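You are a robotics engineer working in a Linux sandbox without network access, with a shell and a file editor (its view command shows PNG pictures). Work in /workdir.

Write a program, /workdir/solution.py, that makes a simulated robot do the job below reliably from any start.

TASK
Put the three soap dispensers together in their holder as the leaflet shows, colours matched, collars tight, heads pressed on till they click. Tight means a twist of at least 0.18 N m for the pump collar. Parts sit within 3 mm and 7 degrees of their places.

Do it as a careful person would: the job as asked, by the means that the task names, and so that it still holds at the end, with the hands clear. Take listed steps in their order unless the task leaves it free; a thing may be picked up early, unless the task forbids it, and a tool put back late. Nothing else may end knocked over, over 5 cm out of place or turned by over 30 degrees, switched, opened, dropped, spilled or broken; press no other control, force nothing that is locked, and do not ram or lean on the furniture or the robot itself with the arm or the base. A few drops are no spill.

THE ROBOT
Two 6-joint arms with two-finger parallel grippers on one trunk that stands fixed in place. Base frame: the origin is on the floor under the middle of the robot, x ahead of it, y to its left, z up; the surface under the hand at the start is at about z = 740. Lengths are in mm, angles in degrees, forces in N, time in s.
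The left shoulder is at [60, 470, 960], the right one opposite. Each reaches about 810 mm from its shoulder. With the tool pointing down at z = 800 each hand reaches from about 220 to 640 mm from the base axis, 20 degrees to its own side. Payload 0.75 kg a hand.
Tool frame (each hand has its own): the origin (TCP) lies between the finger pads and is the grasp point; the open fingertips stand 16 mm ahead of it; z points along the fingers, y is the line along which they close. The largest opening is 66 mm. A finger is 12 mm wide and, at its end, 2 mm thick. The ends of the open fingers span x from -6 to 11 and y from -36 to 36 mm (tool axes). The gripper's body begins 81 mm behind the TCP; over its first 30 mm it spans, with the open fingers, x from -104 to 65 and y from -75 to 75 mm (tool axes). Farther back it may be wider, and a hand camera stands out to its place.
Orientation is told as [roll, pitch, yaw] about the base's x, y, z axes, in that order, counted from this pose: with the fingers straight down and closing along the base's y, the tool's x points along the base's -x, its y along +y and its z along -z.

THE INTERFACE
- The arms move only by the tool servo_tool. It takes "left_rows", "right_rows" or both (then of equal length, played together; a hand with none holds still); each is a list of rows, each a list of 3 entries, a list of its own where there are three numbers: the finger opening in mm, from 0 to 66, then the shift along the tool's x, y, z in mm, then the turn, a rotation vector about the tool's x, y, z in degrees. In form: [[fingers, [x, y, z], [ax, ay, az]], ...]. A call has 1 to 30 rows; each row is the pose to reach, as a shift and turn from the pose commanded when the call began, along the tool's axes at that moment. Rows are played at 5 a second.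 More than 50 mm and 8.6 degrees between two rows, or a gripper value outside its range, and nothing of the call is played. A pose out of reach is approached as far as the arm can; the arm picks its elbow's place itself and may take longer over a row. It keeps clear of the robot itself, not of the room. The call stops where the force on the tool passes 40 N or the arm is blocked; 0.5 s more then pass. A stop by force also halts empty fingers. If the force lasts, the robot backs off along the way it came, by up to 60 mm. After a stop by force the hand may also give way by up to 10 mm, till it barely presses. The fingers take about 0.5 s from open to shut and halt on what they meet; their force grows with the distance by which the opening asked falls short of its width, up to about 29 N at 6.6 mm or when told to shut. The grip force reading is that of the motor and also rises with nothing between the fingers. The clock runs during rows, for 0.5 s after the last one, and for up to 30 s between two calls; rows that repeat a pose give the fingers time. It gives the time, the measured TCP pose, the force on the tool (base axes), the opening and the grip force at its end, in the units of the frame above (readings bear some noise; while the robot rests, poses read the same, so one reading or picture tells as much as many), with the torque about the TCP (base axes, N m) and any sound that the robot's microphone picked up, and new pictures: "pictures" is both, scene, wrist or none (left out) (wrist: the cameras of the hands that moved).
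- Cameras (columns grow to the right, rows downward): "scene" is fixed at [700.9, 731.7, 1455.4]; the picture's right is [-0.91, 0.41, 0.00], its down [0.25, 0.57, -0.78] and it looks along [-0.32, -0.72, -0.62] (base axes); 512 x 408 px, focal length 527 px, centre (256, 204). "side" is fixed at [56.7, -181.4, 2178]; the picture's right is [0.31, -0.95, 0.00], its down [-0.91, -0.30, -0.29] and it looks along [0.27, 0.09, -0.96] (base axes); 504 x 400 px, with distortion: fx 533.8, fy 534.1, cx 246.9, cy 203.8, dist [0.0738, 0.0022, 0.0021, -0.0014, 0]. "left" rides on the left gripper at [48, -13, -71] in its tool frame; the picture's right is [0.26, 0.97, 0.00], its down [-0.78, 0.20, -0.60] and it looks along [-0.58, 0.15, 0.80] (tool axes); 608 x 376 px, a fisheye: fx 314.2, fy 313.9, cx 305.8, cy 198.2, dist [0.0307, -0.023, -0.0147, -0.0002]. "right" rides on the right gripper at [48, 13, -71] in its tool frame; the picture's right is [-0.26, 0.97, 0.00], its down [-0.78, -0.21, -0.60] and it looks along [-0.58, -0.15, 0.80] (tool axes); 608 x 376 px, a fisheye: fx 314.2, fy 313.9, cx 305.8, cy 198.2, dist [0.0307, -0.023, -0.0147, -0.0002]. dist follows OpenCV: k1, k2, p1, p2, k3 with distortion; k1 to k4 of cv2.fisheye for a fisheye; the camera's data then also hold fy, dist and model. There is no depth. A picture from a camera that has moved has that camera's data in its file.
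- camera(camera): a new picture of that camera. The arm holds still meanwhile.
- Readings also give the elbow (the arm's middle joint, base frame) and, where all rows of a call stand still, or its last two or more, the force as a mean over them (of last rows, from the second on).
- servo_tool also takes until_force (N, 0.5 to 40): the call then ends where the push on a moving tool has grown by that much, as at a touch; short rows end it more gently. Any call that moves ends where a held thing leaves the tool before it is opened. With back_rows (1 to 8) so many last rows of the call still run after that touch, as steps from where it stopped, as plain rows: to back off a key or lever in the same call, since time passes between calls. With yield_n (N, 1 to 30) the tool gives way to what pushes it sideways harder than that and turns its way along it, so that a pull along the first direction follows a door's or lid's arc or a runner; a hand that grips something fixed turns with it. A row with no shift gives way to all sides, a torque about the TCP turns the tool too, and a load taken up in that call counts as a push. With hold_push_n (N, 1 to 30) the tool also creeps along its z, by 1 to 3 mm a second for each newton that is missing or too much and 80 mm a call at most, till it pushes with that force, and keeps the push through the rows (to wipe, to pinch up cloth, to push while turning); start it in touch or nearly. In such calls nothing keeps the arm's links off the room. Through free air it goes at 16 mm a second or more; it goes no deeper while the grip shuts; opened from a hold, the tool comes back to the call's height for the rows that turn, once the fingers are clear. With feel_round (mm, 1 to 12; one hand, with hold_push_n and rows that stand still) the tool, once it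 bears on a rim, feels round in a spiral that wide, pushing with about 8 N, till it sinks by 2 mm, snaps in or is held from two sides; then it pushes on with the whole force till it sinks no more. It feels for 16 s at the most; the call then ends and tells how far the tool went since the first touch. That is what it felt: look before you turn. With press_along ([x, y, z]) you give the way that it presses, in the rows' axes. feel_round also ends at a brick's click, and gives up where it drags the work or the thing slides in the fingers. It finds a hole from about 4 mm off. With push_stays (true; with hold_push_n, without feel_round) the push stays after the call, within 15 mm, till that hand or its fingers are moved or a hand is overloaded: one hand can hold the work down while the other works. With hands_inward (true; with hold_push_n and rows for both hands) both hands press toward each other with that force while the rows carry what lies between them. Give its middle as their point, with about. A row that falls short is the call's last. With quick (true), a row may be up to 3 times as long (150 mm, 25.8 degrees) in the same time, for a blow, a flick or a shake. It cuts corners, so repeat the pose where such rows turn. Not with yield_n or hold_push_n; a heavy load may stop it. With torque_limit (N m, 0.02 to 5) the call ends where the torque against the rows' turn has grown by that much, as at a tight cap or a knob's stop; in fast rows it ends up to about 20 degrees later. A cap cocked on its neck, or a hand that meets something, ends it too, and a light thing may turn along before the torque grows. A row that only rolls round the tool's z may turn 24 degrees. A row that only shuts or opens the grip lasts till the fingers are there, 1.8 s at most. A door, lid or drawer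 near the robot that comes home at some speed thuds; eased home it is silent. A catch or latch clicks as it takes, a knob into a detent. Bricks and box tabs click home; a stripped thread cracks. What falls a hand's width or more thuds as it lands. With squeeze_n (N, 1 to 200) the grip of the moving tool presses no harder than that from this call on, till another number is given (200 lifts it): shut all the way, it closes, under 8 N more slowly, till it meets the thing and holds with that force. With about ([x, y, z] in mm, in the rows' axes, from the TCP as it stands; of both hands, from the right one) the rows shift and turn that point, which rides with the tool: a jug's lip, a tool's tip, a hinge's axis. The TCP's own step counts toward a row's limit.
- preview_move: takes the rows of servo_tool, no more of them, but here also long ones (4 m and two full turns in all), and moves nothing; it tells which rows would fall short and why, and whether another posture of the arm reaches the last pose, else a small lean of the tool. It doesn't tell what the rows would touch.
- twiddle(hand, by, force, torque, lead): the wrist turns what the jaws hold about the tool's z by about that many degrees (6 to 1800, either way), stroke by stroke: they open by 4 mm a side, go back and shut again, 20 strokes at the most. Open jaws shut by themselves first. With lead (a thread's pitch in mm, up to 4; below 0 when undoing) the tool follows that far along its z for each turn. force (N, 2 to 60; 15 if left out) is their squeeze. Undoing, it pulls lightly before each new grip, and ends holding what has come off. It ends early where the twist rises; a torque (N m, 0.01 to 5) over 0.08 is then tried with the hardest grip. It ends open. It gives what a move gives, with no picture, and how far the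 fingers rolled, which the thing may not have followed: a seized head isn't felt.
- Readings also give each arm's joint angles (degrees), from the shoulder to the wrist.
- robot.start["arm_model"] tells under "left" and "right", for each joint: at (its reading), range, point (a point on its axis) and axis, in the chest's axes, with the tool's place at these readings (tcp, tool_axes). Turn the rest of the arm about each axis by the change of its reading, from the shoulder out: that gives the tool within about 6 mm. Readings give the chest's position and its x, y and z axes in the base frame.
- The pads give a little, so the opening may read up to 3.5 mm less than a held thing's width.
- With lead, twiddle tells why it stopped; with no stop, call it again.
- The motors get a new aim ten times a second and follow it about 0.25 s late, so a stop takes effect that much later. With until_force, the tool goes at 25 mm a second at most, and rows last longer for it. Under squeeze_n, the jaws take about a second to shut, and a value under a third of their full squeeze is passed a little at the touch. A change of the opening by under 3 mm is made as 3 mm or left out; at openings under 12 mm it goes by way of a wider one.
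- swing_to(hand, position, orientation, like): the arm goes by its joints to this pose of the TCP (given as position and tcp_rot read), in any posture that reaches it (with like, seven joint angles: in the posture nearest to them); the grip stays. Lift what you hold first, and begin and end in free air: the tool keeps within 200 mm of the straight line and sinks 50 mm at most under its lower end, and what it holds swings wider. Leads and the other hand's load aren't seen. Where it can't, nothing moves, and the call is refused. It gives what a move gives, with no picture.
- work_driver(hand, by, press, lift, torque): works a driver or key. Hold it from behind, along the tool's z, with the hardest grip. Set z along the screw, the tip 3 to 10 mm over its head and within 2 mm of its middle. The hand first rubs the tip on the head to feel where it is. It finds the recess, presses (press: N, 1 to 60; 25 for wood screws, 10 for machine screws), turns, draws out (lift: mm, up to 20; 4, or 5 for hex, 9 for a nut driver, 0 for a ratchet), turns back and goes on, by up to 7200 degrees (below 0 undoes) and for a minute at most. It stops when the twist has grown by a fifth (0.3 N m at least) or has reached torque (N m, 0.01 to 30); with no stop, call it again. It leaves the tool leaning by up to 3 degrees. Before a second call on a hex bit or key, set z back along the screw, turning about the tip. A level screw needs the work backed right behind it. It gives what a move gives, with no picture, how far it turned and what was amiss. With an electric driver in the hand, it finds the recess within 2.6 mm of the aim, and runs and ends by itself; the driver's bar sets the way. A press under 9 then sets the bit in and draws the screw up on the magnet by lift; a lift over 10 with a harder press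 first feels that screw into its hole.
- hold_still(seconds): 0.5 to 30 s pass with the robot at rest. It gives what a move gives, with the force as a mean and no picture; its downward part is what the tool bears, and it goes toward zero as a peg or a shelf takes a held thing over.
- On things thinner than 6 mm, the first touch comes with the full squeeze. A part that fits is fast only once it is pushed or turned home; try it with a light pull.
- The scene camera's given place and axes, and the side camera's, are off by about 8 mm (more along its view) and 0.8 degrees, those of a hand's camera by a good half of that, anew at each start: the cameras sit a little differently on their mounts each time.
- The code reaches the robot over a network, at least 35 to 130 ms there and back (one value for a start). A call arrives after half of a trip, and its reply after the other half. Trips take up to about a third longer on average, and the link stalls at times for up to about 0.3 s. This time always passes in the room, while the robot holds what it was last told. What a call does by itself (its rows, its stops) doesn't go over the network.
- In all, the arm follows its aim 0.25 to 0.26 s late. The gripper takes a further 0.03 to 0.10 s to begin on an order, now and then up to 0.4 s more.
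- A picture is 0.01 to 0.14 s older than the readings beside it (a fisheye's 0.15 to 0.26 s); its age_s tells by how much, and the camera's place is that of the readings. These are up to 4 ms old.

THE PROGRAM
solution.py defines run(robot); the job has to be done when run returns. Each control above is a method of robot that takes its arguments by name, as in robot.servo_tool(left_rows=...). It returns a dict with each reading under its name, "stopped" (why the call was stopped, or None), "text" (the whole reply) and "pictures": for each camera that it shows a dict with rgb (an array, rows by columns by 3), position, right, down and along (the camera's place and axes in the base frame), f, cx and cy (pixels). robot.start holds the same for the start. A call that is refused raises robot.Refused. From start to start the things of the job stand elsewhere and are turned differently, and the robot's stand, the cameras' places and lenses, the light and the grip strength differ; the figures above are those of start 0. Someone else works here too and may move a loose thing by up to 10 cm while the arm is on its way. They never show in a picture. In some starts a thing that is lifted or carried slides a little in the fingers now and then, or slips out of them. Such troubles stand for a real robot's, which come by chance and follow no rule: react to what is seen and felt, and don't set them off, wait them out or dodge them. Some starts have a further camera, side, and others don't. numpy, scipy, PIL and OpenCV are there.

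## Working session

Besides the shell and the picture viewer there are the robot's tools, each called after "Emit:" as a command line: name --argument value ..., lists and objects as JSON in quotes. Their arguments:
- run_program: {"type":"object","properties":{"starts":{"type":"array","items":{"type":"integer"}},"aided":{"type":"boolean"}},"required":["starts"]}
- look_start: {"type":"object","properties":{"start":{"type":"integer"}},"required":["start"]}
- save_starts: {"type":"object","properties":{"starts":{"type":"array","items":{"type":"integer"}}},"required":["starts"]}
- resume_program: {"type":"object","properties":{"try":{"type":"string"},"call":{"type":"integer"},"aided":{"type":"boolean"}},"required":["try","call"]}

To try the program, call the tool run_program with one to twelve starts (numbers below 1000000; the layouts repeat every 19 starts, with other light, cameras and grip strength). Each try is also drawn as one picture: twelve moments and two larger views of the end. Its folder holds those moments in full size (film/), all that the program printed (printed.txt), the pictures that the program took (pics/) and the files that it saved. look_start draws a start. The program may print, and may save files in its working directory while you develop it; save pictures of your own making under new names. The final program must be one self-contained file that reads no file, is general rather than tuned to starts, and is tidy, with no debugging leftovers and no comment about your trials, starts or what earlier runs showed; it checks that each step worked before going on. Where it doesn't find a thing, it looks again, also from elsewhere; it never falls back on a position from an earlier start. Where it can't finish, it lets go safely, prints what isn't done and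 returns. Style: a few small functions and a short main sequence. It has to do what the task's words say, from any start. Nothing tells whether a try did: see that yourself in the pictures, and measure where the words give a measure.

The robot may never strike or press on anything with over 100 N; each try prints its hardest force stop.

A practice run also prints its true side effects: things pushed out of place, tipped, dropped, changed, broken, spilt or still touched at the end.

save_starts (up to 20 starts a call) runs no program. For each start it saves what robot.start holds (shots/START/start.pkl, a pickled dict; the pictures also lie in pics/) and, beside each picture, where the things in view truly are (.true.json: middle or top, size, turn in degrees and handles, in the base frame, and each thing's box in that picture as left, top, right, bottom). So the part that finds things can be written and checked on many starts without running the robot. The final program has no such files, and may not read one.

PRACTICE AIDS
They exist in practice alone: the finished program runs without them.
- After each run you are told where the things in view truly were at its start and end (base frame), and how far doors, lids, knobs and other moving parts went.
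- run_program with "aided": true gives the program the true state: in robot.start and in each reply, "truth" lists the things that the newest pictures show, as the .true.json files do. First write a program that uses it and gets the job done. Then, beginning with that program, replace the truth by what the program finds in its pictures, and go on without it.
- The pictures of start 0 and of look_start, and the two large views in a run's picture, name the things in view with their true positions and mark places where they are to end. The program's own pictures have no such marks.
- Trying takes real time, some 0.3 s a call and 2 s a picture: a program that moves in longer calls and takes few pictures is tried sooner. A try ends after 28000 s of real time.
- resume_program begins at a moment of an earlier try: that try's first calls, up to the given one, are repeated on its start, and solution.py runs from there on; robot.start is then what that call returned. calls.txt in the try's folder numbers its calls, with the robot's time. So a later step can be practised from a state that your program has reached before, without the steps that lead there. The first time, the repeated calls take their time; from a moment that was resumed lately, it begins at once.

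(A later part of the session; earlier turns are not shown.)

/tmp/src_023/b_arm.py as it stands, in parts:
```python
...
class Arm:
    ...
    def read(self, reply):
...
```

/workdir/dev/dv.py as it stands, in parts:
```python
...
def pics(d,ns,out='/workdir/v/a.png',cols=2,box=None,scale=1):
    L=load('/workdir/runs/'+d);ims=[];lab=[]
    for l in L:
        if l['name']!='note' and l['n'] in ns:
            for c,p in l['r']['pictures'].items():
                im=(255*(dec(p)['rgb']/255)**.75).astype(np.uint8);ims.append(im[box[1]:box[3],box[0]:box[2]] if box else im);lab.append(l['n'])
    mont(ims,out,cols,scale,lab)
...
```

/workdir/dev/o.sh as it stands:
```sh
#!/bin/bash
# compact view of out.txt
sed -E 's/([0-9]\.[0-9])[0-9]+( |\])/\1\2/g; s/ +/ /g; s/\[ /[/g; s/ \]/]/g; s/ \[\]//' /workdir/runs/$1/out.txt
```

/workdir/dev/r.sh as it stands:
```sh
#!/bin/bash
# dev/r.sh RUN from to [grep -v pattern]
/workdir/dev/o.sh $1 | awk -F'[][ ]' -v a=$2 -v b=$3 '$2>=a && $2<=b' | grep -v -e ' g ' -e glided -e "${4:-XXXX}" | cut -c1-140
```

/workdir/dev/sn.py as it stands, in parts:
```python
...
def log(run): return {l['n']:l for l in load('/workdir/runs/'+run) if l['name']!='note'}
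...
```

Emit:
run_program --starts '[32,19,23,24,25,31,33,35,21,30]' --aided true

```text
start 32: the program ran to its end; ended at 1726 s after 735 calls; force stops 0; side effects: ds holder on the floor; picture: runs/024_start32/film.png
truly, at the start (base frame, mm): cream holder middle [356.0, -33.0, 757.0], turned 99.0 degrees; orange bottle middle [516.0, -14.0, 785.0], turned 120.0 degrees; pump insert middle [435.0, -257.0, 803.0], turned 82.0 degrees; orange name plate middle [392.0, 175.0, 761.0], turned -92.0 degrees; green bottle middle [561.0, 295.0, 785.0], turned 128.0 degrees; pump insert middle [428.0, -302.0, 803.0], turned 82.0 degrees; green name plate middle [398.0, 307.0, 761.0], turned -92.0 degrees; blue bottle middle [497.0, 125.0, 785.0], turned 49.0 degrees; pump insert middle [422.0, -346.0, 803.0], turned 82.0 degrees; blue name plate middle [395.0, 241.0, 761.0], turned -92.0 degrees; pump collar middle [603.0, -81.0, 748.0], turned -118.0 degrees; orange pump head middle [591.0, -436.0, 749.0], turned -8.0 degrees; pump collar middle [336.0, -409.0, 748.0], turned -173.0 degrees; green pump head middle [542.0, -376.0, 749.0], turned 65.0 degrees; pump collar middle [586.0, -241.0, 748.0], turned -110.0 degrees; blue pump head middle [522.0, -114.0, 749.0], turned 74.0 degrees
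truly, at the end (base frame, mm): cream holder middle [230.0, -108.0, 57.0], turned -151.0 degrees; orange bottle middle [505.0, -174.0, 785.0], turned 121.0 degrees; pump insert middle [435.0, -257.0, 803.0], turned 82.0 degrees; orange name plate middle [392.0, 175.0, 761.0], turned -92.0 degrees; green bottle middle [561.0, 295.0, 785.0], turned 128.0 degrees; pump insert middle [428.0, -302.0, 803.0], turned 82.0 degrees; green name plate middle [398.0, 307.0, 761.0], turned -92.0 degrees; blue bottle middle [497.0, 125.0, 785.0], turned 49.0 degrees; pump insert middle [422.0, -346.0, 803.0], turned 82.0 degrees; blue name plate middle [395.0, 241.0, 761.0], turned -92.0 degrees; pump collar middle [603.0, -81.0, 748.0], turned -118.0 degrees; orange pump head middle [591.0, -436.0, 749.0], turned -8.0 degrees; pump collar middle [336.0, -409.0, 748.0], turned -173.0 degrees; green pump head middle [542.0, -376.0, 749.0], turned 65.0 degrees; pump collar middle [586.0, -241.0, 748.0], turned -110.0 degrees; blue pump head middle [522.0, -114.0, 749.0], turned 74.0 degrees
Trouble: the right arm stopped: stopped in row 4 (right hand): the arm was blocked; the commanded pose is now the measured one.
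Trouble: the right arm stopped: stopped in row 6 (right hand): the arm was blocked; the commanded pose is now the measured one.
Trouble: the right arm stopped: stopped in row 7 (right hand): the arm was blocked; the commanded pose is now the measured one.
Trouble: the right arm stopped: stopped in row 6 (right hand): the arm was blocked; the commanded pose is now the measured one.
Trouble: the right arm stopped: stopped in row 6 (right hand): the arm was blocked; the commanded pose is now the measured one.
Trouble: the right arm stopped: stopped in row 5 (right hand): the arm was blocked; the commanded pose is now the measured one.
Trouble: the right arm stopped: stopped in row 14 (right hand): the arm was blocked; the commanded pose is now the measured one.
Trouble: the right arm stopped: stopped in row 14 (right hand): the arm was blocked; the commanded pose is now the measured one.
Trouble: the right arm stopped: stopped in row 15 (right hand): the arm was blocked; the commanded pose is now the measured one.
Trouble: the holder is not found.
Trouble: the holder is not found.
Trouble: the holder is not found.
Trouble: the holder is not found.
Trouble: the holder is not found.
Not done: bottle (orange), bottle (green), bottle (blue), pump insert (orange), pump insert (green), pump insert (blue), collar (orange), collar (green), collar (blue), pump head (orange), pump head (green), pump head (blue), name plate (orange), name plate (green), name plate (blue)

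start 19: the program ran to its end; ended at 2154 s after 1310 calls; force stops 0; side effects: none; picture: runs/024_start19/film.png
truly, at the start (base frame, mm): cream holder middle [421.0, -77.0, 757.0], turned -88.0 degrees; orange bottle middle [386.0, 387.0, 785.0], turned -75.0 degrees; pump insert middle [461.0, -263.0, 803.0], turned 88.0 degrees; orange name plate middle [356.0, 175.0, 761.0], turned -75.0 degrees; green bottle middle [435.0, 238.0, 785.0], turned -67.0 degrees; pump insert middle [460.0, -308.0, 803.0], turned 88.0 degrees; green name plate middle [321.0, 303.0, 761.0], turned -75.0 degrees; blue bottle middle [565.0, -64.0, 785.0], turned 1.0 degrees; pump insert middle [458.0, -353.0, 803.0], turned 88.0 degrees; blue name plate middle [339.0, 239.0, 761.0], turned -75.0 degrees; pump collar middle [311.0, -64.0, 748.0], turned -111.0 degrees; orange pump head middle [298.0, -193.0, 749.0], turned 143.0 degrees; pump collar middle [658.0, -378.0, 748.0], turned 178.0 degrees; green pump head middle [307.0, 66.0, 749.0], turned 112.0 degrees; pump collar middle [595.0, -268.0, 748.0], turned -99.0 degrees; blue pump head middle [309.0, -311.0, 749.0], turned -146.0 degrees
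truly, at the end (base frame, mm): cream holder middle [377.0, -39.0, 757.0], turned -91.0 degrees; orange bottle middle [392.0, 41.0, 795.0], turned 179.0 degrees; pump insert middle [392.0, 41.0, 821.0], turned 152.0 degrees; orange name plate middle [341.0, 41.0, 767.0], turned -91.0 degrees; green bottle middle [392.0, -40.0, 795.0], turned -91.0 degrees; pump insert middle [391.0, -120.0, 821.0], turned 116.0 degrees; green name plate middle [340.0, -39.0, 767.0], turned -90.0 degrees; blue bottle middle [391.0, -119.0, 795.0], turned 89.0 degrees; pump insert middle [392.0, -40.0, 821.0], turned -80.0 degrees; blue name plate middle [339.0, -119.0, 767.0], turned 89.0 degrees; pump collar middle [392.0, -40.0, 837.0], turned 82.0 degrees; orange pump head middle [381.0, 42.0, 872.0], turned -92.0 degrees; pump collar middle [391.0, -119.0, 837.0], turned -145.0 degrees; green pump head middle [348.0, -85.0, 780.0], turned -176.0 degrees; pump collar middle [392.0, 41.0, 837.0], turned -62.0 degrees; blue pump head middle [380.0, -120.0, 871.0], turned -91.0 degrees
Trouble: the pump head (green) is not where it should be.
The pump head (green) is not found.
Not done: pump head (green)

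start 23: the program ran to its end; ended at 1631 s after 1062 calls; force stops 0; side effects: none; picture: runs/024_start23/film.png
truly, at the start (base frame, mm): cream holder middle [472.0, 11.0, 757.0], turned -93.0 degrees; orange bottle middle [598.0, 33.0, 785.0], turned 133.0 degrees; pump insert middle [519.0, -185.0, 803.0], turned 67.0 degrees; orange name plate middle [384.0, 209.0, 761.0], turned -92.0 degrees; green bottle middle [545.0, 274.0, 785.0], turned 38.0 degrees; pump insert middle [501.0, -226.0, 803.0], turned 67.0 degrees; green name plate middle [389.0, 341.0, 761.0], turned -92.0 degrees; blue bottle middle [305.0, 309.0, 785.0], turned 154.0 degrees; pump insert middle [484.0, -268.0, 803.0], turned 67.0 degrees; blue name plate middle [386.0, 275.0, 761.0], turned -92.0 degrees; pump collar middle [383.0, -300.0, 748.0], turned -171.0 degrees; orange pump head middle [630.0, -234.0, 749.0], turned -111.0 degrees; pump collar middle [622.0, -60.0, 748.0], turned 61.0 degrees; green pump head middle [590.0, -410.0, 749.0], turned -24.0 degrees; pump collar middle [324.0, 14.0, 748.0], turned -155.0 degrees; blue pump head middle [375.0, -179.0, 749.0], turned 54.0 degrees
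truly, at the end (base frame, mm): cream holder middle [361.0, 23.0, 757.0], turned -89.0 degrees; orange bottle middle [374.0, 103.0, 795.0], turned 91.0 degrees; pump insert middle [374.0, 103.0, 821.0], turned 20.0 degrees; orange name plate middle [322.0, 101.0, 767.0], turned -89.0 degrees; green bottle middle [375.0, 23.0, 795.0], turned 1.0 degrees; pump insert middle [375.0, 24.0, 821.0], turned 103.0 degrees; green name plate middle [323.0, 22.0, 767.0], turned 92.0 degrees; blue bottle middle [376.0, -57.0, 795.0], turned 92.0 degrees; pump insert middle [376.0, -58.0, 821.0], turned 83.0 degrees; blue name plate middle [325.0, -59.0, 767.0], turned 92.0 degrees; pump collar middle [375.0, 23.0, 837.0], turned -150.0 degrees; orange pump head middle [363.0, 103.0, 871.0], turned -88.0 degrees; pump collar middle [376.0, -57.0, 837.0], turned 75.0 degrees; green pump head middle [364.0, 23.0, 871.0], turned -90.0 degrees; pump collar middle [374.0, 103.0, 837.0], turned -111.0 degrees; blue pump head middle [365.0, -58.0, 871.0], turned -88.0 degrees
Not done: nothing

start 24: the program ran to its end; ended at 1777 s after 1143 calls; force stops 0; side effects: none; picture: runs/024_start24/film.png
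truly, at the start (base frame, mm): cream holder middle [412.0, -72.0, 757.0], turned -1.0 degrees; orange bottle middle [611.0, -19.0, 785.0], turned -88.0 degrees; pump insert middle [590.0, -294.0, 803.0], turned 106.0 degrees; orange name plate middle [401.0, 149.0, 761.0], turned -109.0 degrees; green bottle middle [586.0, 275.0, 785.0], turned 37.0 degrees; pump insert middle [602.0, -337.0, 803.0], turned 106.0 degrees; green name plate middle [445.0, 274.0, 761.0], turned -109.0 degrees; blue bottle middle [511.0, 47.0, 785.0], turned -111.0 degrees; pump insert middle [615.0, -380.0, 803.0], turned 106.0 degrees; blue name plate middle [423.0, 211.0, 761.0], turned -109.0 degrees; pump collar middle [455.0, -397.0, 748.0], turned -100.0 degrees; orange pump head middle [323.0, -248.0, 749.0], turned 136.0 degrees; pump collar middle [380.0, 47.0, 748.0], turned -48.0 degrees; green pump head middle [557.0, -203.0, 749.0], turned -46.0 degrees; pump collar middle [455.0, -200.0, 748.0], turned 5.0 degrees; blue pump head middle [403.0, -298.0, 749.0], turned -154.0 degrees
truly, at the end (base frame, mm): cream holder middle [370.0, -31.0, 757.0], turned -87.0 degrees; orange bottle middle [380.0, 50.0, 795.0], turned -87.0 degrees; pump insert middle [388.0, -111.0, 821.0], turned 140.0 degrees; orange name plate middle [329.0, 47.0, 767.0], turned -87.0 degrees; green bottle middle [384.0, -30.0, 795.0], turned 4.0 degrees; pump insert middle [384.0, -31.0, 821.0], turned 149.0 degrees; green name plate middle [333.0, -34.0, 767.0], turned -87.0 degrees; blue bottle middle [388.0, -110.0, 795.0], turned -86.0 degrees; pump insert middle [380.0, 50.0, 821.0], turned 151.0 degrees; blue name plate middle [337.0, -112.0, 767.0], turned -87.0 degrees; pump collar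 middle [388.0, -110.0, 837.0], turned -70.0 degrees; orange pump head middle [369.0, 50.0, 871.0], turned -86.0 degrees; pump collar middle [384.0, -30.0, 837.0], turned 6.0 degrees; green pump head middle [373.0, -32.0, 871.0], turned -85.0 degrees; pump collar middle [380.0, 50.0, 837.0], turned 16.0 degrees; blue pump head middle [377.0, -112.0, 871.0], turned -83.0 degrees
Not done: nothing

start 25: the program ran to its end; ended at 1549 s after 1033 calls; force stops 0; side effects: none; picture: runs/024_start25/film.png
truly, at the start (base frame, mm): cream holder middle [509.0, -95.0, 757.0], turned -119.0 degrees; orange bottle middle [477.0, 108.0, 785.0], turned 19.0 degrees; pump insert middle [563.0, -287.0, 803.0], turned 87.0 degrees; orange name plate middle [346.0, 113.0, 761.0], turned -77.0 degrees; green bottle middle [418.0, 368.0, 785.0], turned 10.0 degrees; pump insert middle [560.0, -332.0, 803.0], turned 87.0 degrees; green name plate middle [316.0, 242.0, 761.0], turned -77.0 degrees; blue bottle middle [550.0, 203.0, 785.0], turned -172.0 degrees; pump insert middle [557.0, -377.0, 803.0], turned 87.0 degrees; blue name plate middle [331.0, 177.0, 761.0], turned -77.0 degrees; pump collar middle [454.0, -412.0, 748.0], turned 128.0 degrees; orange pump head middle [366.0, -298.0, 749.0], turned -137.0 degrees; pump collar middle [391.0, -504.0, 748.0], turned -27.0 degrees; green pump head middle [399.0, -425.0, 749.0], turned 173.0 degrees; pump collar middle [468.0, -508.0, 748.0], turned -119.0 degrees; blue pump head middle [395.0, -360.0, 749.0], turned 87.0 degrees
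truly, at the end (base frame, mm): cream holder middle [410.0, -158.0, 757.0], turned -159.0 degrees; orange bottle middle [490.0, -142.0, 795.0], turned -69.0 degrees; pump insert middle [490.0, -142.0, 821.0], turned 108.0 degrees; orange name plate middle [470.0, -94.0, 767.0], turned 21.0 degrees; green bottle middle [415.0, -172.0, 795.0], turned -158.0 degrees; pump insert middle [415.0, -171.0, 821.0], turned 107.0 degrees; green name plate middle [396.0, -123.0, 767.0], turned 21.0 degrees; blue bottle middle [341.0, -200.0, 795.0], turned -159.0 degrees; pump insert middle [341.0, -201.0, 821.0], turned 109.0 degrees; blue name plate middle [323.0, -153.0, 767.0], turned 21.0 degrees; pump collar middle [341.0, -200.0, 837.0], turned 159.0 degrees; orange pump head middle [486.0, -132.0, 872.0], turned -159.0 degrees; pump collar middle [490.0, -142.0, 837.0], turned 3.0 degrees; green pump head middle [411.0, -161.0, 871.0], turned -160.0 degrees; pump collar middle [415.0, -172.0, 837.0], turned -74.0 degrees; blue pump head middle [337.0, -191.0, 872.0], turned -160.0 degrees
Not done: nothing

start 31: the program ran to its end; ended at 1961 s after 1265 calls; force stops 0; side effects: none; picture: runs/024_start31/film.png
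truly, at the start (base frame, mm): cream holder middle [489.0, 23.0, 757.0], turned -88.0 degrees; orange bottle middle [532.0, 261.0, 785.0], turned 53.0 degrees; pump insert middle [498.0, -198.0, 803.0], turned 100.0 degrees; orange name plate middle [326.0, 223.0, 761.0], turned -91.0 degrees; green bottle middle [636.0, 433.0, 785.0], turned 145.0 degrees; pump insert middle [506.0, -243.0, 803.0], turned 100.0 degrees; green name plate middle [327.0, 355.0, 761.0], turned -91.0 degrees; blue bottle middle [340.0, 106.0, 785.0], turned 47.0 degrees; pump insert middle [514.0, -287.0, 803.0], turned 100.0 degrees; blue name plate middle [327.0, 289.0, 761.0], turned -91.0 degrees; pump collar middle [407.0, -191.0, 748.0], turned -26.0 degrees; orange pump head middle [416.0, -367.0, 749.0], turned 179.0 degrees; pump collar middle [415.0, -274.0, 748.0], turned 163.0 degrees; green pump head middle [610.0, -76.0, 749.0], turned -34.0 degrees; pump collar middle [523.0, -437.0, 748.0], turned -33.0 degrees; blue pump head middle [744.0, -273.0, 749.0], turned 177.0 degrees
truly, at the end (base frame, mm): cream holder middle [371.0, -45.0, 757.0], turned -79.0 degrees; orange bottle middle [370.0, 37.0, 795.0], turned 11.0 degrees; pump insert middle [369.0, 37.0, 821.0], turned 22.0 degrees; orange name plate middle [318.0, 26.0, 767.0], turned 100.0 degrees; green bottle middle [384.0, -43.0, 795.0], turned 102.0 degrees; pump insert middle [399.0, -121.0, 821.0], turned 109.0 degrees; green name plate middle [334.0, -53.0, 767.0], turned 101.0 degrees; blue bottle middle [399.0, -121.0, 795.0], turned 12.0 degrees; pump insert middle [384.0, -42.0, 821.0], turned 128.0 degrees; blue name plate middle [349.0, -130.0, 767.0], turned -79.0 degrees; pump collar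 middle [370.0, 37.0, 837.0], turned 4.0 degrees; orange pump head middle [359.0, 34.0, 871.0], turned -77.0 degrees; pump collar middle [399.0, -121.0, 837.0], turned -175.0 degrees; green pump head middle [374.0, -44.0, 871.0], turned -79.0 degrees; pump collar middle [384.0, -43.0, 837.0], turned 20.0 degrees; blue pump head middle [389.0, -123.0, 872.0], turned -78.0 degrees
Trouble: the collar (blue) is not where it should be.
Not done: nothing

start 33: the program ran to its end; ended at 1672 s after 1051 calls; force stops 0; side effects: none; picture: runs/024_start33/film.png
truly, at the start (base frame, mm): cream holder middle [482.0, 21.0, 757.0], turned -85.0 degrees; orange bottle middle [614.0, 79.0, 785.0], turned -146.0 degrees; pump insert middle [479.0, -163.0, 803.0], turned 100.0 degrees; orange name plate middle [471.0, 262.0, 761.0], turned -98.0 degrees; green bottle middle [703.0, 361.0, 785.0], turned 110.0 degrees; pump insert middle [487.0, -208.0, 803.0], turned 100.0 degrees; green name plate middle [489.0, 392.0, 761.0], turned -98.0 degrees; blue bottle middle [617.0, -9.0, 785.0], turned -4.0 degrees; pump insert middle [494.0, -252.0, 803.0], turned 100.0 degrees; blue name plate middle [480.0, 327.0, 761.0], turned -98.0 degrees; pump collar middle [589.0, -276.0, 748.0], turned 46.0 degrees; orange pump head middle [312.0, -363.0, 749.0], turned 4.0 degrees; pump collar middle [384.0, -170.0, 748.0], turned 119.0 degrees; green pump head middle [593.0, -106.0, 749.0], turned -126.0 degrees; pump collar middle [613.0, -344.0, 748.0], turned -63.0 degrees; blue pump head middle [339.0, -25.0, 749.0], turned -124.0 degrees
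truly, at the end (base frame, mm): cream holder middle [353.0, 22.0, 757.0], turned -89.0 degrees; orange bottle middle [366.0, 103.0, 795.0], turned 91.0 degrees; pump insert middle [366.0, 103.0, 821.0], turned 138.0 degrees; orange name plate middle [315.0, 101.0, 767.0], turned 91.0 degrees; green bottle middle [368.0, 22.0, 795.0], turned 91.0 degrees; green name plate middle [315.0, 22.0, 767.0], turned -89.0 degrees; blue bottle middle [368.0, -57.0, 795.0], turned 91.0 degrees; pump insert middle [368.0, -58.0, 821.0], turned 112.0 degrees; blue name plate middle [317.0, -59.0, 767.0], turned -89.0 degrees; pump collar middle [368.0, -57.0, 837.0], turned 57.0 degrees; orange pump head middle [355.0, 103.0, 871.0], turned -92.0 degrees; pump collar middle [366.0, 103.0, 837.0], turned 173.0 degrees; green pump head middle [357.0, 22.0, 871.0], turned -90.0 degrees; pump collar middle [368.0, 22.0, 837.0], turned -22.0 degrees; blue pump head middle [357.0, -58.0, 872.0], turned -87.0 degrees; sign stand middle [478.0, 327.0, 746.0], turned -98.0 degrees
Not done: nothing

start 35: the program ran to its end; ended at 2234 s after 1481 calls; force stops 0; side effects: none; picture: runs/024_start35/film.png
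truly, at the start (base frame, mm): cream holder middle [464.0, -107.0, 757.0], turned -15.0 degrees; orange bottle middle [578.0, 92.0, 785.0], turned 118.0 degrees; pump insert middle [490.0, -335.0, 803.0], turned 102.0 degrees; orange name plate middle [412.0, 92.0, 761.0], turned -84.0 degrees; green bottle middle [504.0, 201.0, 785.0], turned -46.0 degrees; pump insert middle [500.0, -379.0, 803.0], turned 102.0 degrees; green name plate middle [398.0, 223.0, 761.0], turned -84.0 degrees; blue bottle middle [479.0, 79.0, 785.0], turned -92.0 degrees; pump insert middle [509.0, -423.0, 803.0], turned 102.0 degrees; blue name plate middle [405.0, 157.0, 761.0], turned -84.0 degrees; pump collar middle [295.0, -248.0, 748.0], turned -178.0 degrees; orange pump head middle [379.0, -334.0, 749.0], turned 84.0 degrees; pump collar middle [293.0, -34.0, 748.0], turned -110.0 degrees; green pump head middle [362.0, -253.0, 749.0], turned -6.0 degrees; pump collar middle [448.0, -579.0, 748.0], turned -48.0 degrees; blue pump head middle [417.0, -248.0, 749.0], turned -88.0 degrees
truly, at the end (base frame, mm): cream holder middle [397.0, -110.0, 757.0], turned 180.0 degrees; orange bottle middle [477.0, -125.0, 795.0], turned 179.0 degrees; pump insert middle [477.0, -124.0, 821.0], turned 136.0 degrees; orange name plate middle [478.0, -73.0, 767.0], turned 180.0 degrees; green bottle middle [397.0, -124.0, 795.0], turned -90.0 degrees; pump insert middle [398.0, -124.0, 821.0], turned 122.0 degrees; green name plate middle [397.0, -73.0, 767.0], turned 180.0 degrees; blue bottle middle [317.0, -124.0, 795.0], turned 179.0 degrees; pump insert middle [317.0, -124.0, 821.0], turned 151.0 degrees; blue name plate middle [317.0, -72.0, 767.0], turned 180.0 degrees; pump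 collar middle [397.0, -124.0, 837.0], turned -49.0 degrees; orange pump head middle [478.0, -113.0, 872.0], turned 177.0 degrees; pump collar middle [477.0, -125.0, 837.0], turned -143.0 degrees; green pump head middle [398.0, -113.0, 871.0], turned 178.0 degrees; pump collar middle [317.0, -124.0, 837.0], turned 20.0 degrees; blue pump head middle [317.0, -113.0, 871.0], turned 179.0 degrees
Trouble: the bottle (orange) does not go in.
Trouble: the pump insert (blue) is not seen in the fingers.
Not done: nothing

start 21: the program ran to its end; ended at 1892 s after 1255 calls; force stops 0; side effects: none; picture: runs/024_start21/film.png
truly, at the start (base frame, mm): cream holder middle [410.0, -69.0, 757.0], turned -92.0 degrees; orange bottle middle [583.0, 168.0, 785.0], turned -177.0 degrees; pump insert middle [533.0, -282.0, 803.0], turned 57.0 degrees; orange name plate middle [357.0, 178.0, 761.0], turned -108.0 degrees; green bottle middle [458.0, 412.0, 785.0], turned -123.0 degrees; pump insert middle [509.0, -320.0, 803.0], turned 57.0 degrees; green name plate middle [398.0, 303.0, 761.0], turned -108.0 degrees; blue bottle middle [487.0, 275.0, 785.0], turned 163.0 degrees; pump insert middle [484.0, -358.0, 803.0], turned 57.0 degrees; blue name plate middle [377.0, 240.0, 761.0], turned -108.0 degrees; pump collar middle [307.0, -366.0, 748.0], turned 36.0 degrees; orange pump head middle [270.0, -169.0, 749.0], turned -139.0 degrees; pump collar middle [519.0, -114.0, 748.0], turned -68.0 degrees; green pump head middle [327.0, -239.0, 749.0], turned 159.0 degrees; pump collar middle [392.0, -332.0, 748.0], turned 155.0 degrees; blue pump head middle [304.0, -38.0, 749.0], turned 22.0 degrees
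truly, at the end (base frame, mm): cream holder middle [372.0, -42.0, 757.0], turned -80.0 degrees; orange bottle middle [373.0, 39.0, 795.0], turned 100.0 degrees; pump insert middle [400.0, -117.0, 821.0], turned 72.0 degrees; orange name plate middle [321.0, 30.0, 767.0], turned -79.0 degrees; green bottle middle [387.0, -39.0, 795.0], turned -170.0 degrees; pump insert middle [387.0, -39.0, 821.0], turned 91.0 degrees; green name plate middle [335.0, -49.0, 767.0], turned 101.0 degrees; blue bottle middle [400.0, -117.0, 795.0], turned 100.0 degrees; pump insert middle [373.0, 39.0, 821.0], turned 105.0 degrees; blue name plate middle [350.0, -127.0, 767.0], turned -80.0 degrees; pump collar middle [400.0, -117.0, 837.0], turned 50.0 degrees; orange pump head middle [362.0, 37.0, 871.0], turned -79.0 degrees; pump collar middle [373.0, 39.0, 837.0], turned -64.0 degrees; green pump head middle [376.0, -41.0, 871.0], turned -79.0 degrees; pump collar middle [387.0, -39.0, 837.0], turned -107.0 degrees; blue pump head middle [389.0, -119.0, 871.0], turned -79.0 degrees
Trouble: the name plate (green) does not stay in its seat.
Not done: nothing

start 30: the program ran to its end; ended at 2097 s after 1301 calls; force stops 0; side effects: none; picture: runs/024_start30/film.png
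truly, at the start (base frame, mm): cream holder middle [509.0, 85.0, 757.0], turned -112.0 degrees; orange bottle middle [426.0, 293.0, 785.0], turned -143.0 degrees; pump insert middle [466.0, -143.0, 803.0], turned 106.0 degrees; orange name plate middle [298.0, 131.0, 761.0], turned -99.0 degrees; green bottle middle [507.0, 383.0, 785.0], turned 62.0 degrees; pump insert middle [479.0, -186.0, 803.0], turned 106.0 degrees; green name plate middle [319.0, 261.0, 761.0], turned -99.0 degrees; blue bottle middle [298.0, 455.0, 785.0], turned -12.0 degrees; pump insert middle [491.0, -230.0, 803.0], turned 106.0 degrees; blue name plate middle [308.0, 196.0, 761.0], turned -99.0 degrees; pump collar middle [347.0, -274.0, 748.0], turned -29.0 degrees; orange pump head middle [278.0, -259.0, 749.0], turned -154.0 degrees; pump collar middle [271.0, -161.0, 748.0], turned 21.0 degrees; green pump head middle [369.0, -177.0, 749.0], turned -123.0 degrees; pump collar middle [577.0, -169.0, 748.0], turned 28.0 degrees; blue pump head middle [690.0, -285.0, 749.0], turned 24.0 degrees
truly, at the end (base frame, mm): cream holder middle [373.0, -18.0, 757.0], turned -110.0 degrees; orange bottle middle [413.0, 53.0, 795.0], turned -110.0 degrees; pump insert middle [359.0, -98.0, 821.0], turned 131.0 degrees; orange name plate middle [365.0, 71.0, 767.0], turned -110.0 degrees; green bottle middle [386.0, -22.0, 795.0], turned 71.0 degrees; pump insert middle [387.0, -23.0, 821.0], turned 129.0 degrees; green name plate middle [337.0, -6.0, 767.0], turned 70.0 degrees; blue bottle middle [359.0, -98.0, 795.0], turned 161.0 degrees; pump insert middle [413.0, 53.0, 821.0], turned 130.0 degrees; blue name plate middle [310.0, -81.0, 767.0], turned 71.0 degrees; pump collar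 middle [413.0, 53.0, 837.0], turned 61.0 degrees; orange pump head middle [403.0, 57.0, 871.0], turned -108.0 degrees; pump collar middle [386.0, -22.0, 837.0], turned 21.0 degrees; green pump head middle [376.0, -20.0, 871.0], turned -108.0 degrees; pump collar middle [359.0, -98.0, 837.0], turned -89.0 degrees; blue pump head middle [348.0, -94.0, 872.0], turned -107.0 degrees
Trouble: the left arm stopped: stopped in row 6 (left hand): the held thing left the tool; the commanded pose is now the measured one.
Not done: nothing
```

```bash
cd /workdir
dev/r.sh 024_start32 0 260 track | head -50
```

```text
[41 101] holder [353.3 -37.4 740. 0. 0. 98.1] ['r', 'r', 'r', 'r', 'r', 'l', 'l', 'l', 'l', 'l'] [0. 0.3 -0. -1.6 2.1 -1.5] [1. -0.5 0.1 -4.
[41 101] MISSING
[41 101] slide [353.3 -37.4 740. 0. 0. 98.1] [370. -40. 740. 0. 0. -80.] ['bottle (orange)'] 3
[41 101] ASIDE bottle (orange) [500. -180. 740. 0. 0. 30.]
[43 117] recheck bottle (orange) [1. 0.6 -1.4 0.1 -0. 2.8]
[53 128] grasp right 19.9 [-2.5 -0.1 0.4 -0.2 -0.5 -0.2] 49.1
[56 135] grip [-0.6 -0.4 0.1 0.2 0.9 0.5] 0.9
[68 149] recheck bottle (orange) [1.9 0.6 -2.6 0.3 0.8 0.4]
[71 160] recheck holder [1.2 1.2 0.1 0.1 0.1 -0.1]
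[79 169] grasp right 0.1 [-0.5 0.3 -0.1 -0.2 0.2 -0.1] 28.5
[82 179] follow [12.6 -17.4 0.4 -0.4 -0.5 30.9] 0.8 41.7 [-6.4 -0.8 1.]
[82 179] slid [-0.2 -49.1 0. 0. 0. 42.4]
[83 181] TROUBLE the right arm stopped: stopped in row 4 (right hand): the arm was blocked; the commanded pose is now the measured one 
[126 289] MISSING
[126 289] slide [318.8 -46.3 740. 0. 0. -39.2] [370. -40. 740. 0. 0. -80.] 3
[128 300] recheck holder [-0.8 -0. -0.4 0.1 -0.2 0.1]
[136 310] grasp right 0.2 [0.3 0.3 1. 0.4 0. 0.] 28.1
[138 313] follow [12.6 -20.1 0.4 -0.4 -0.7 26.7] 0.6 38.6 [-15.9 -9.9 5.]
[138 313] slid [-4.2 -58.3 0. 0. 0. 36.6]
[139 315] TROUBLE the right arm stopped: stopped in row 6 (right hand): the arm was blocked; the commanded pose is now the measured one 
[182 418] MISSING
[182 418] slide [308.8 -39.6 740. 0. 0. -45.2] [370. -40. 740. 0. 0. -80.] 3
[184 430] recheck holder [-0.5 -0.4 -0.2 0.1 -0.3 0.1]
[191 438] grasp right 0.3 [-0.6 0.6 0.3 0.3 -0.4 0.] 28.1
[193 442] follow [11.1 -18.9 -0.1 -0.3 -0.5 23.2] 0.9 36.3 [-19.9 -11.6 0.]
[193 442] slid [-12.1 -64. 0. 0. 0. 32.8]
[194 444] TROUBLE the right arm stopped: stopped in row 7 (right hand): the arm was blocked; the commanded pose is now the measured one 
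[237 545] MISSING
[237 545] slide [305.8 -33.3 740. 0. 0. -46.7] [370. -40. 740. 0. 0. -80.] 3
[239 557] recheck holder [-0.6 -0.3 -0.2 0.1 -0.3 0.1]
[247 567] grasp right 0.3 [-0.1 0.3 -0.3 -0. -0.3 0.2] 28.5
[249 570] follow [10.8 -18.9 -0.4 -0.3 -0.4 23.1] 0.9 36.3 [-17.9 -8.5 -5.3]
[249 570] slid [-18.2 -65.3 0. 0. 0. 31.4]
[250 572] TROUBLE the right arm stopped: stopped in row 6 (right hand): the arm was blocked; the commanded pose is now the measured one 
```

View /workdir/runs/024_start32/film.png

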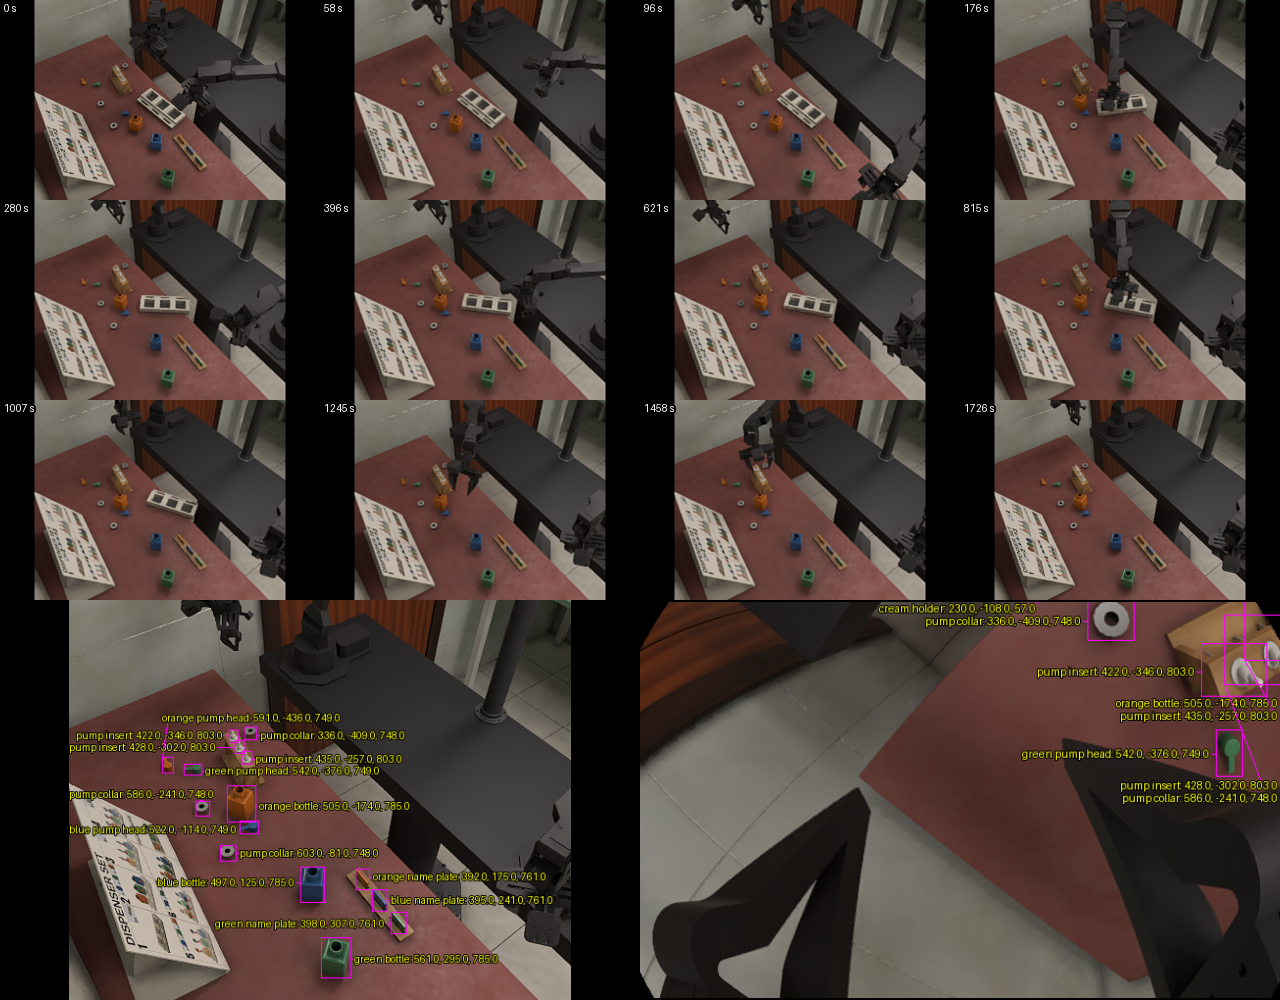

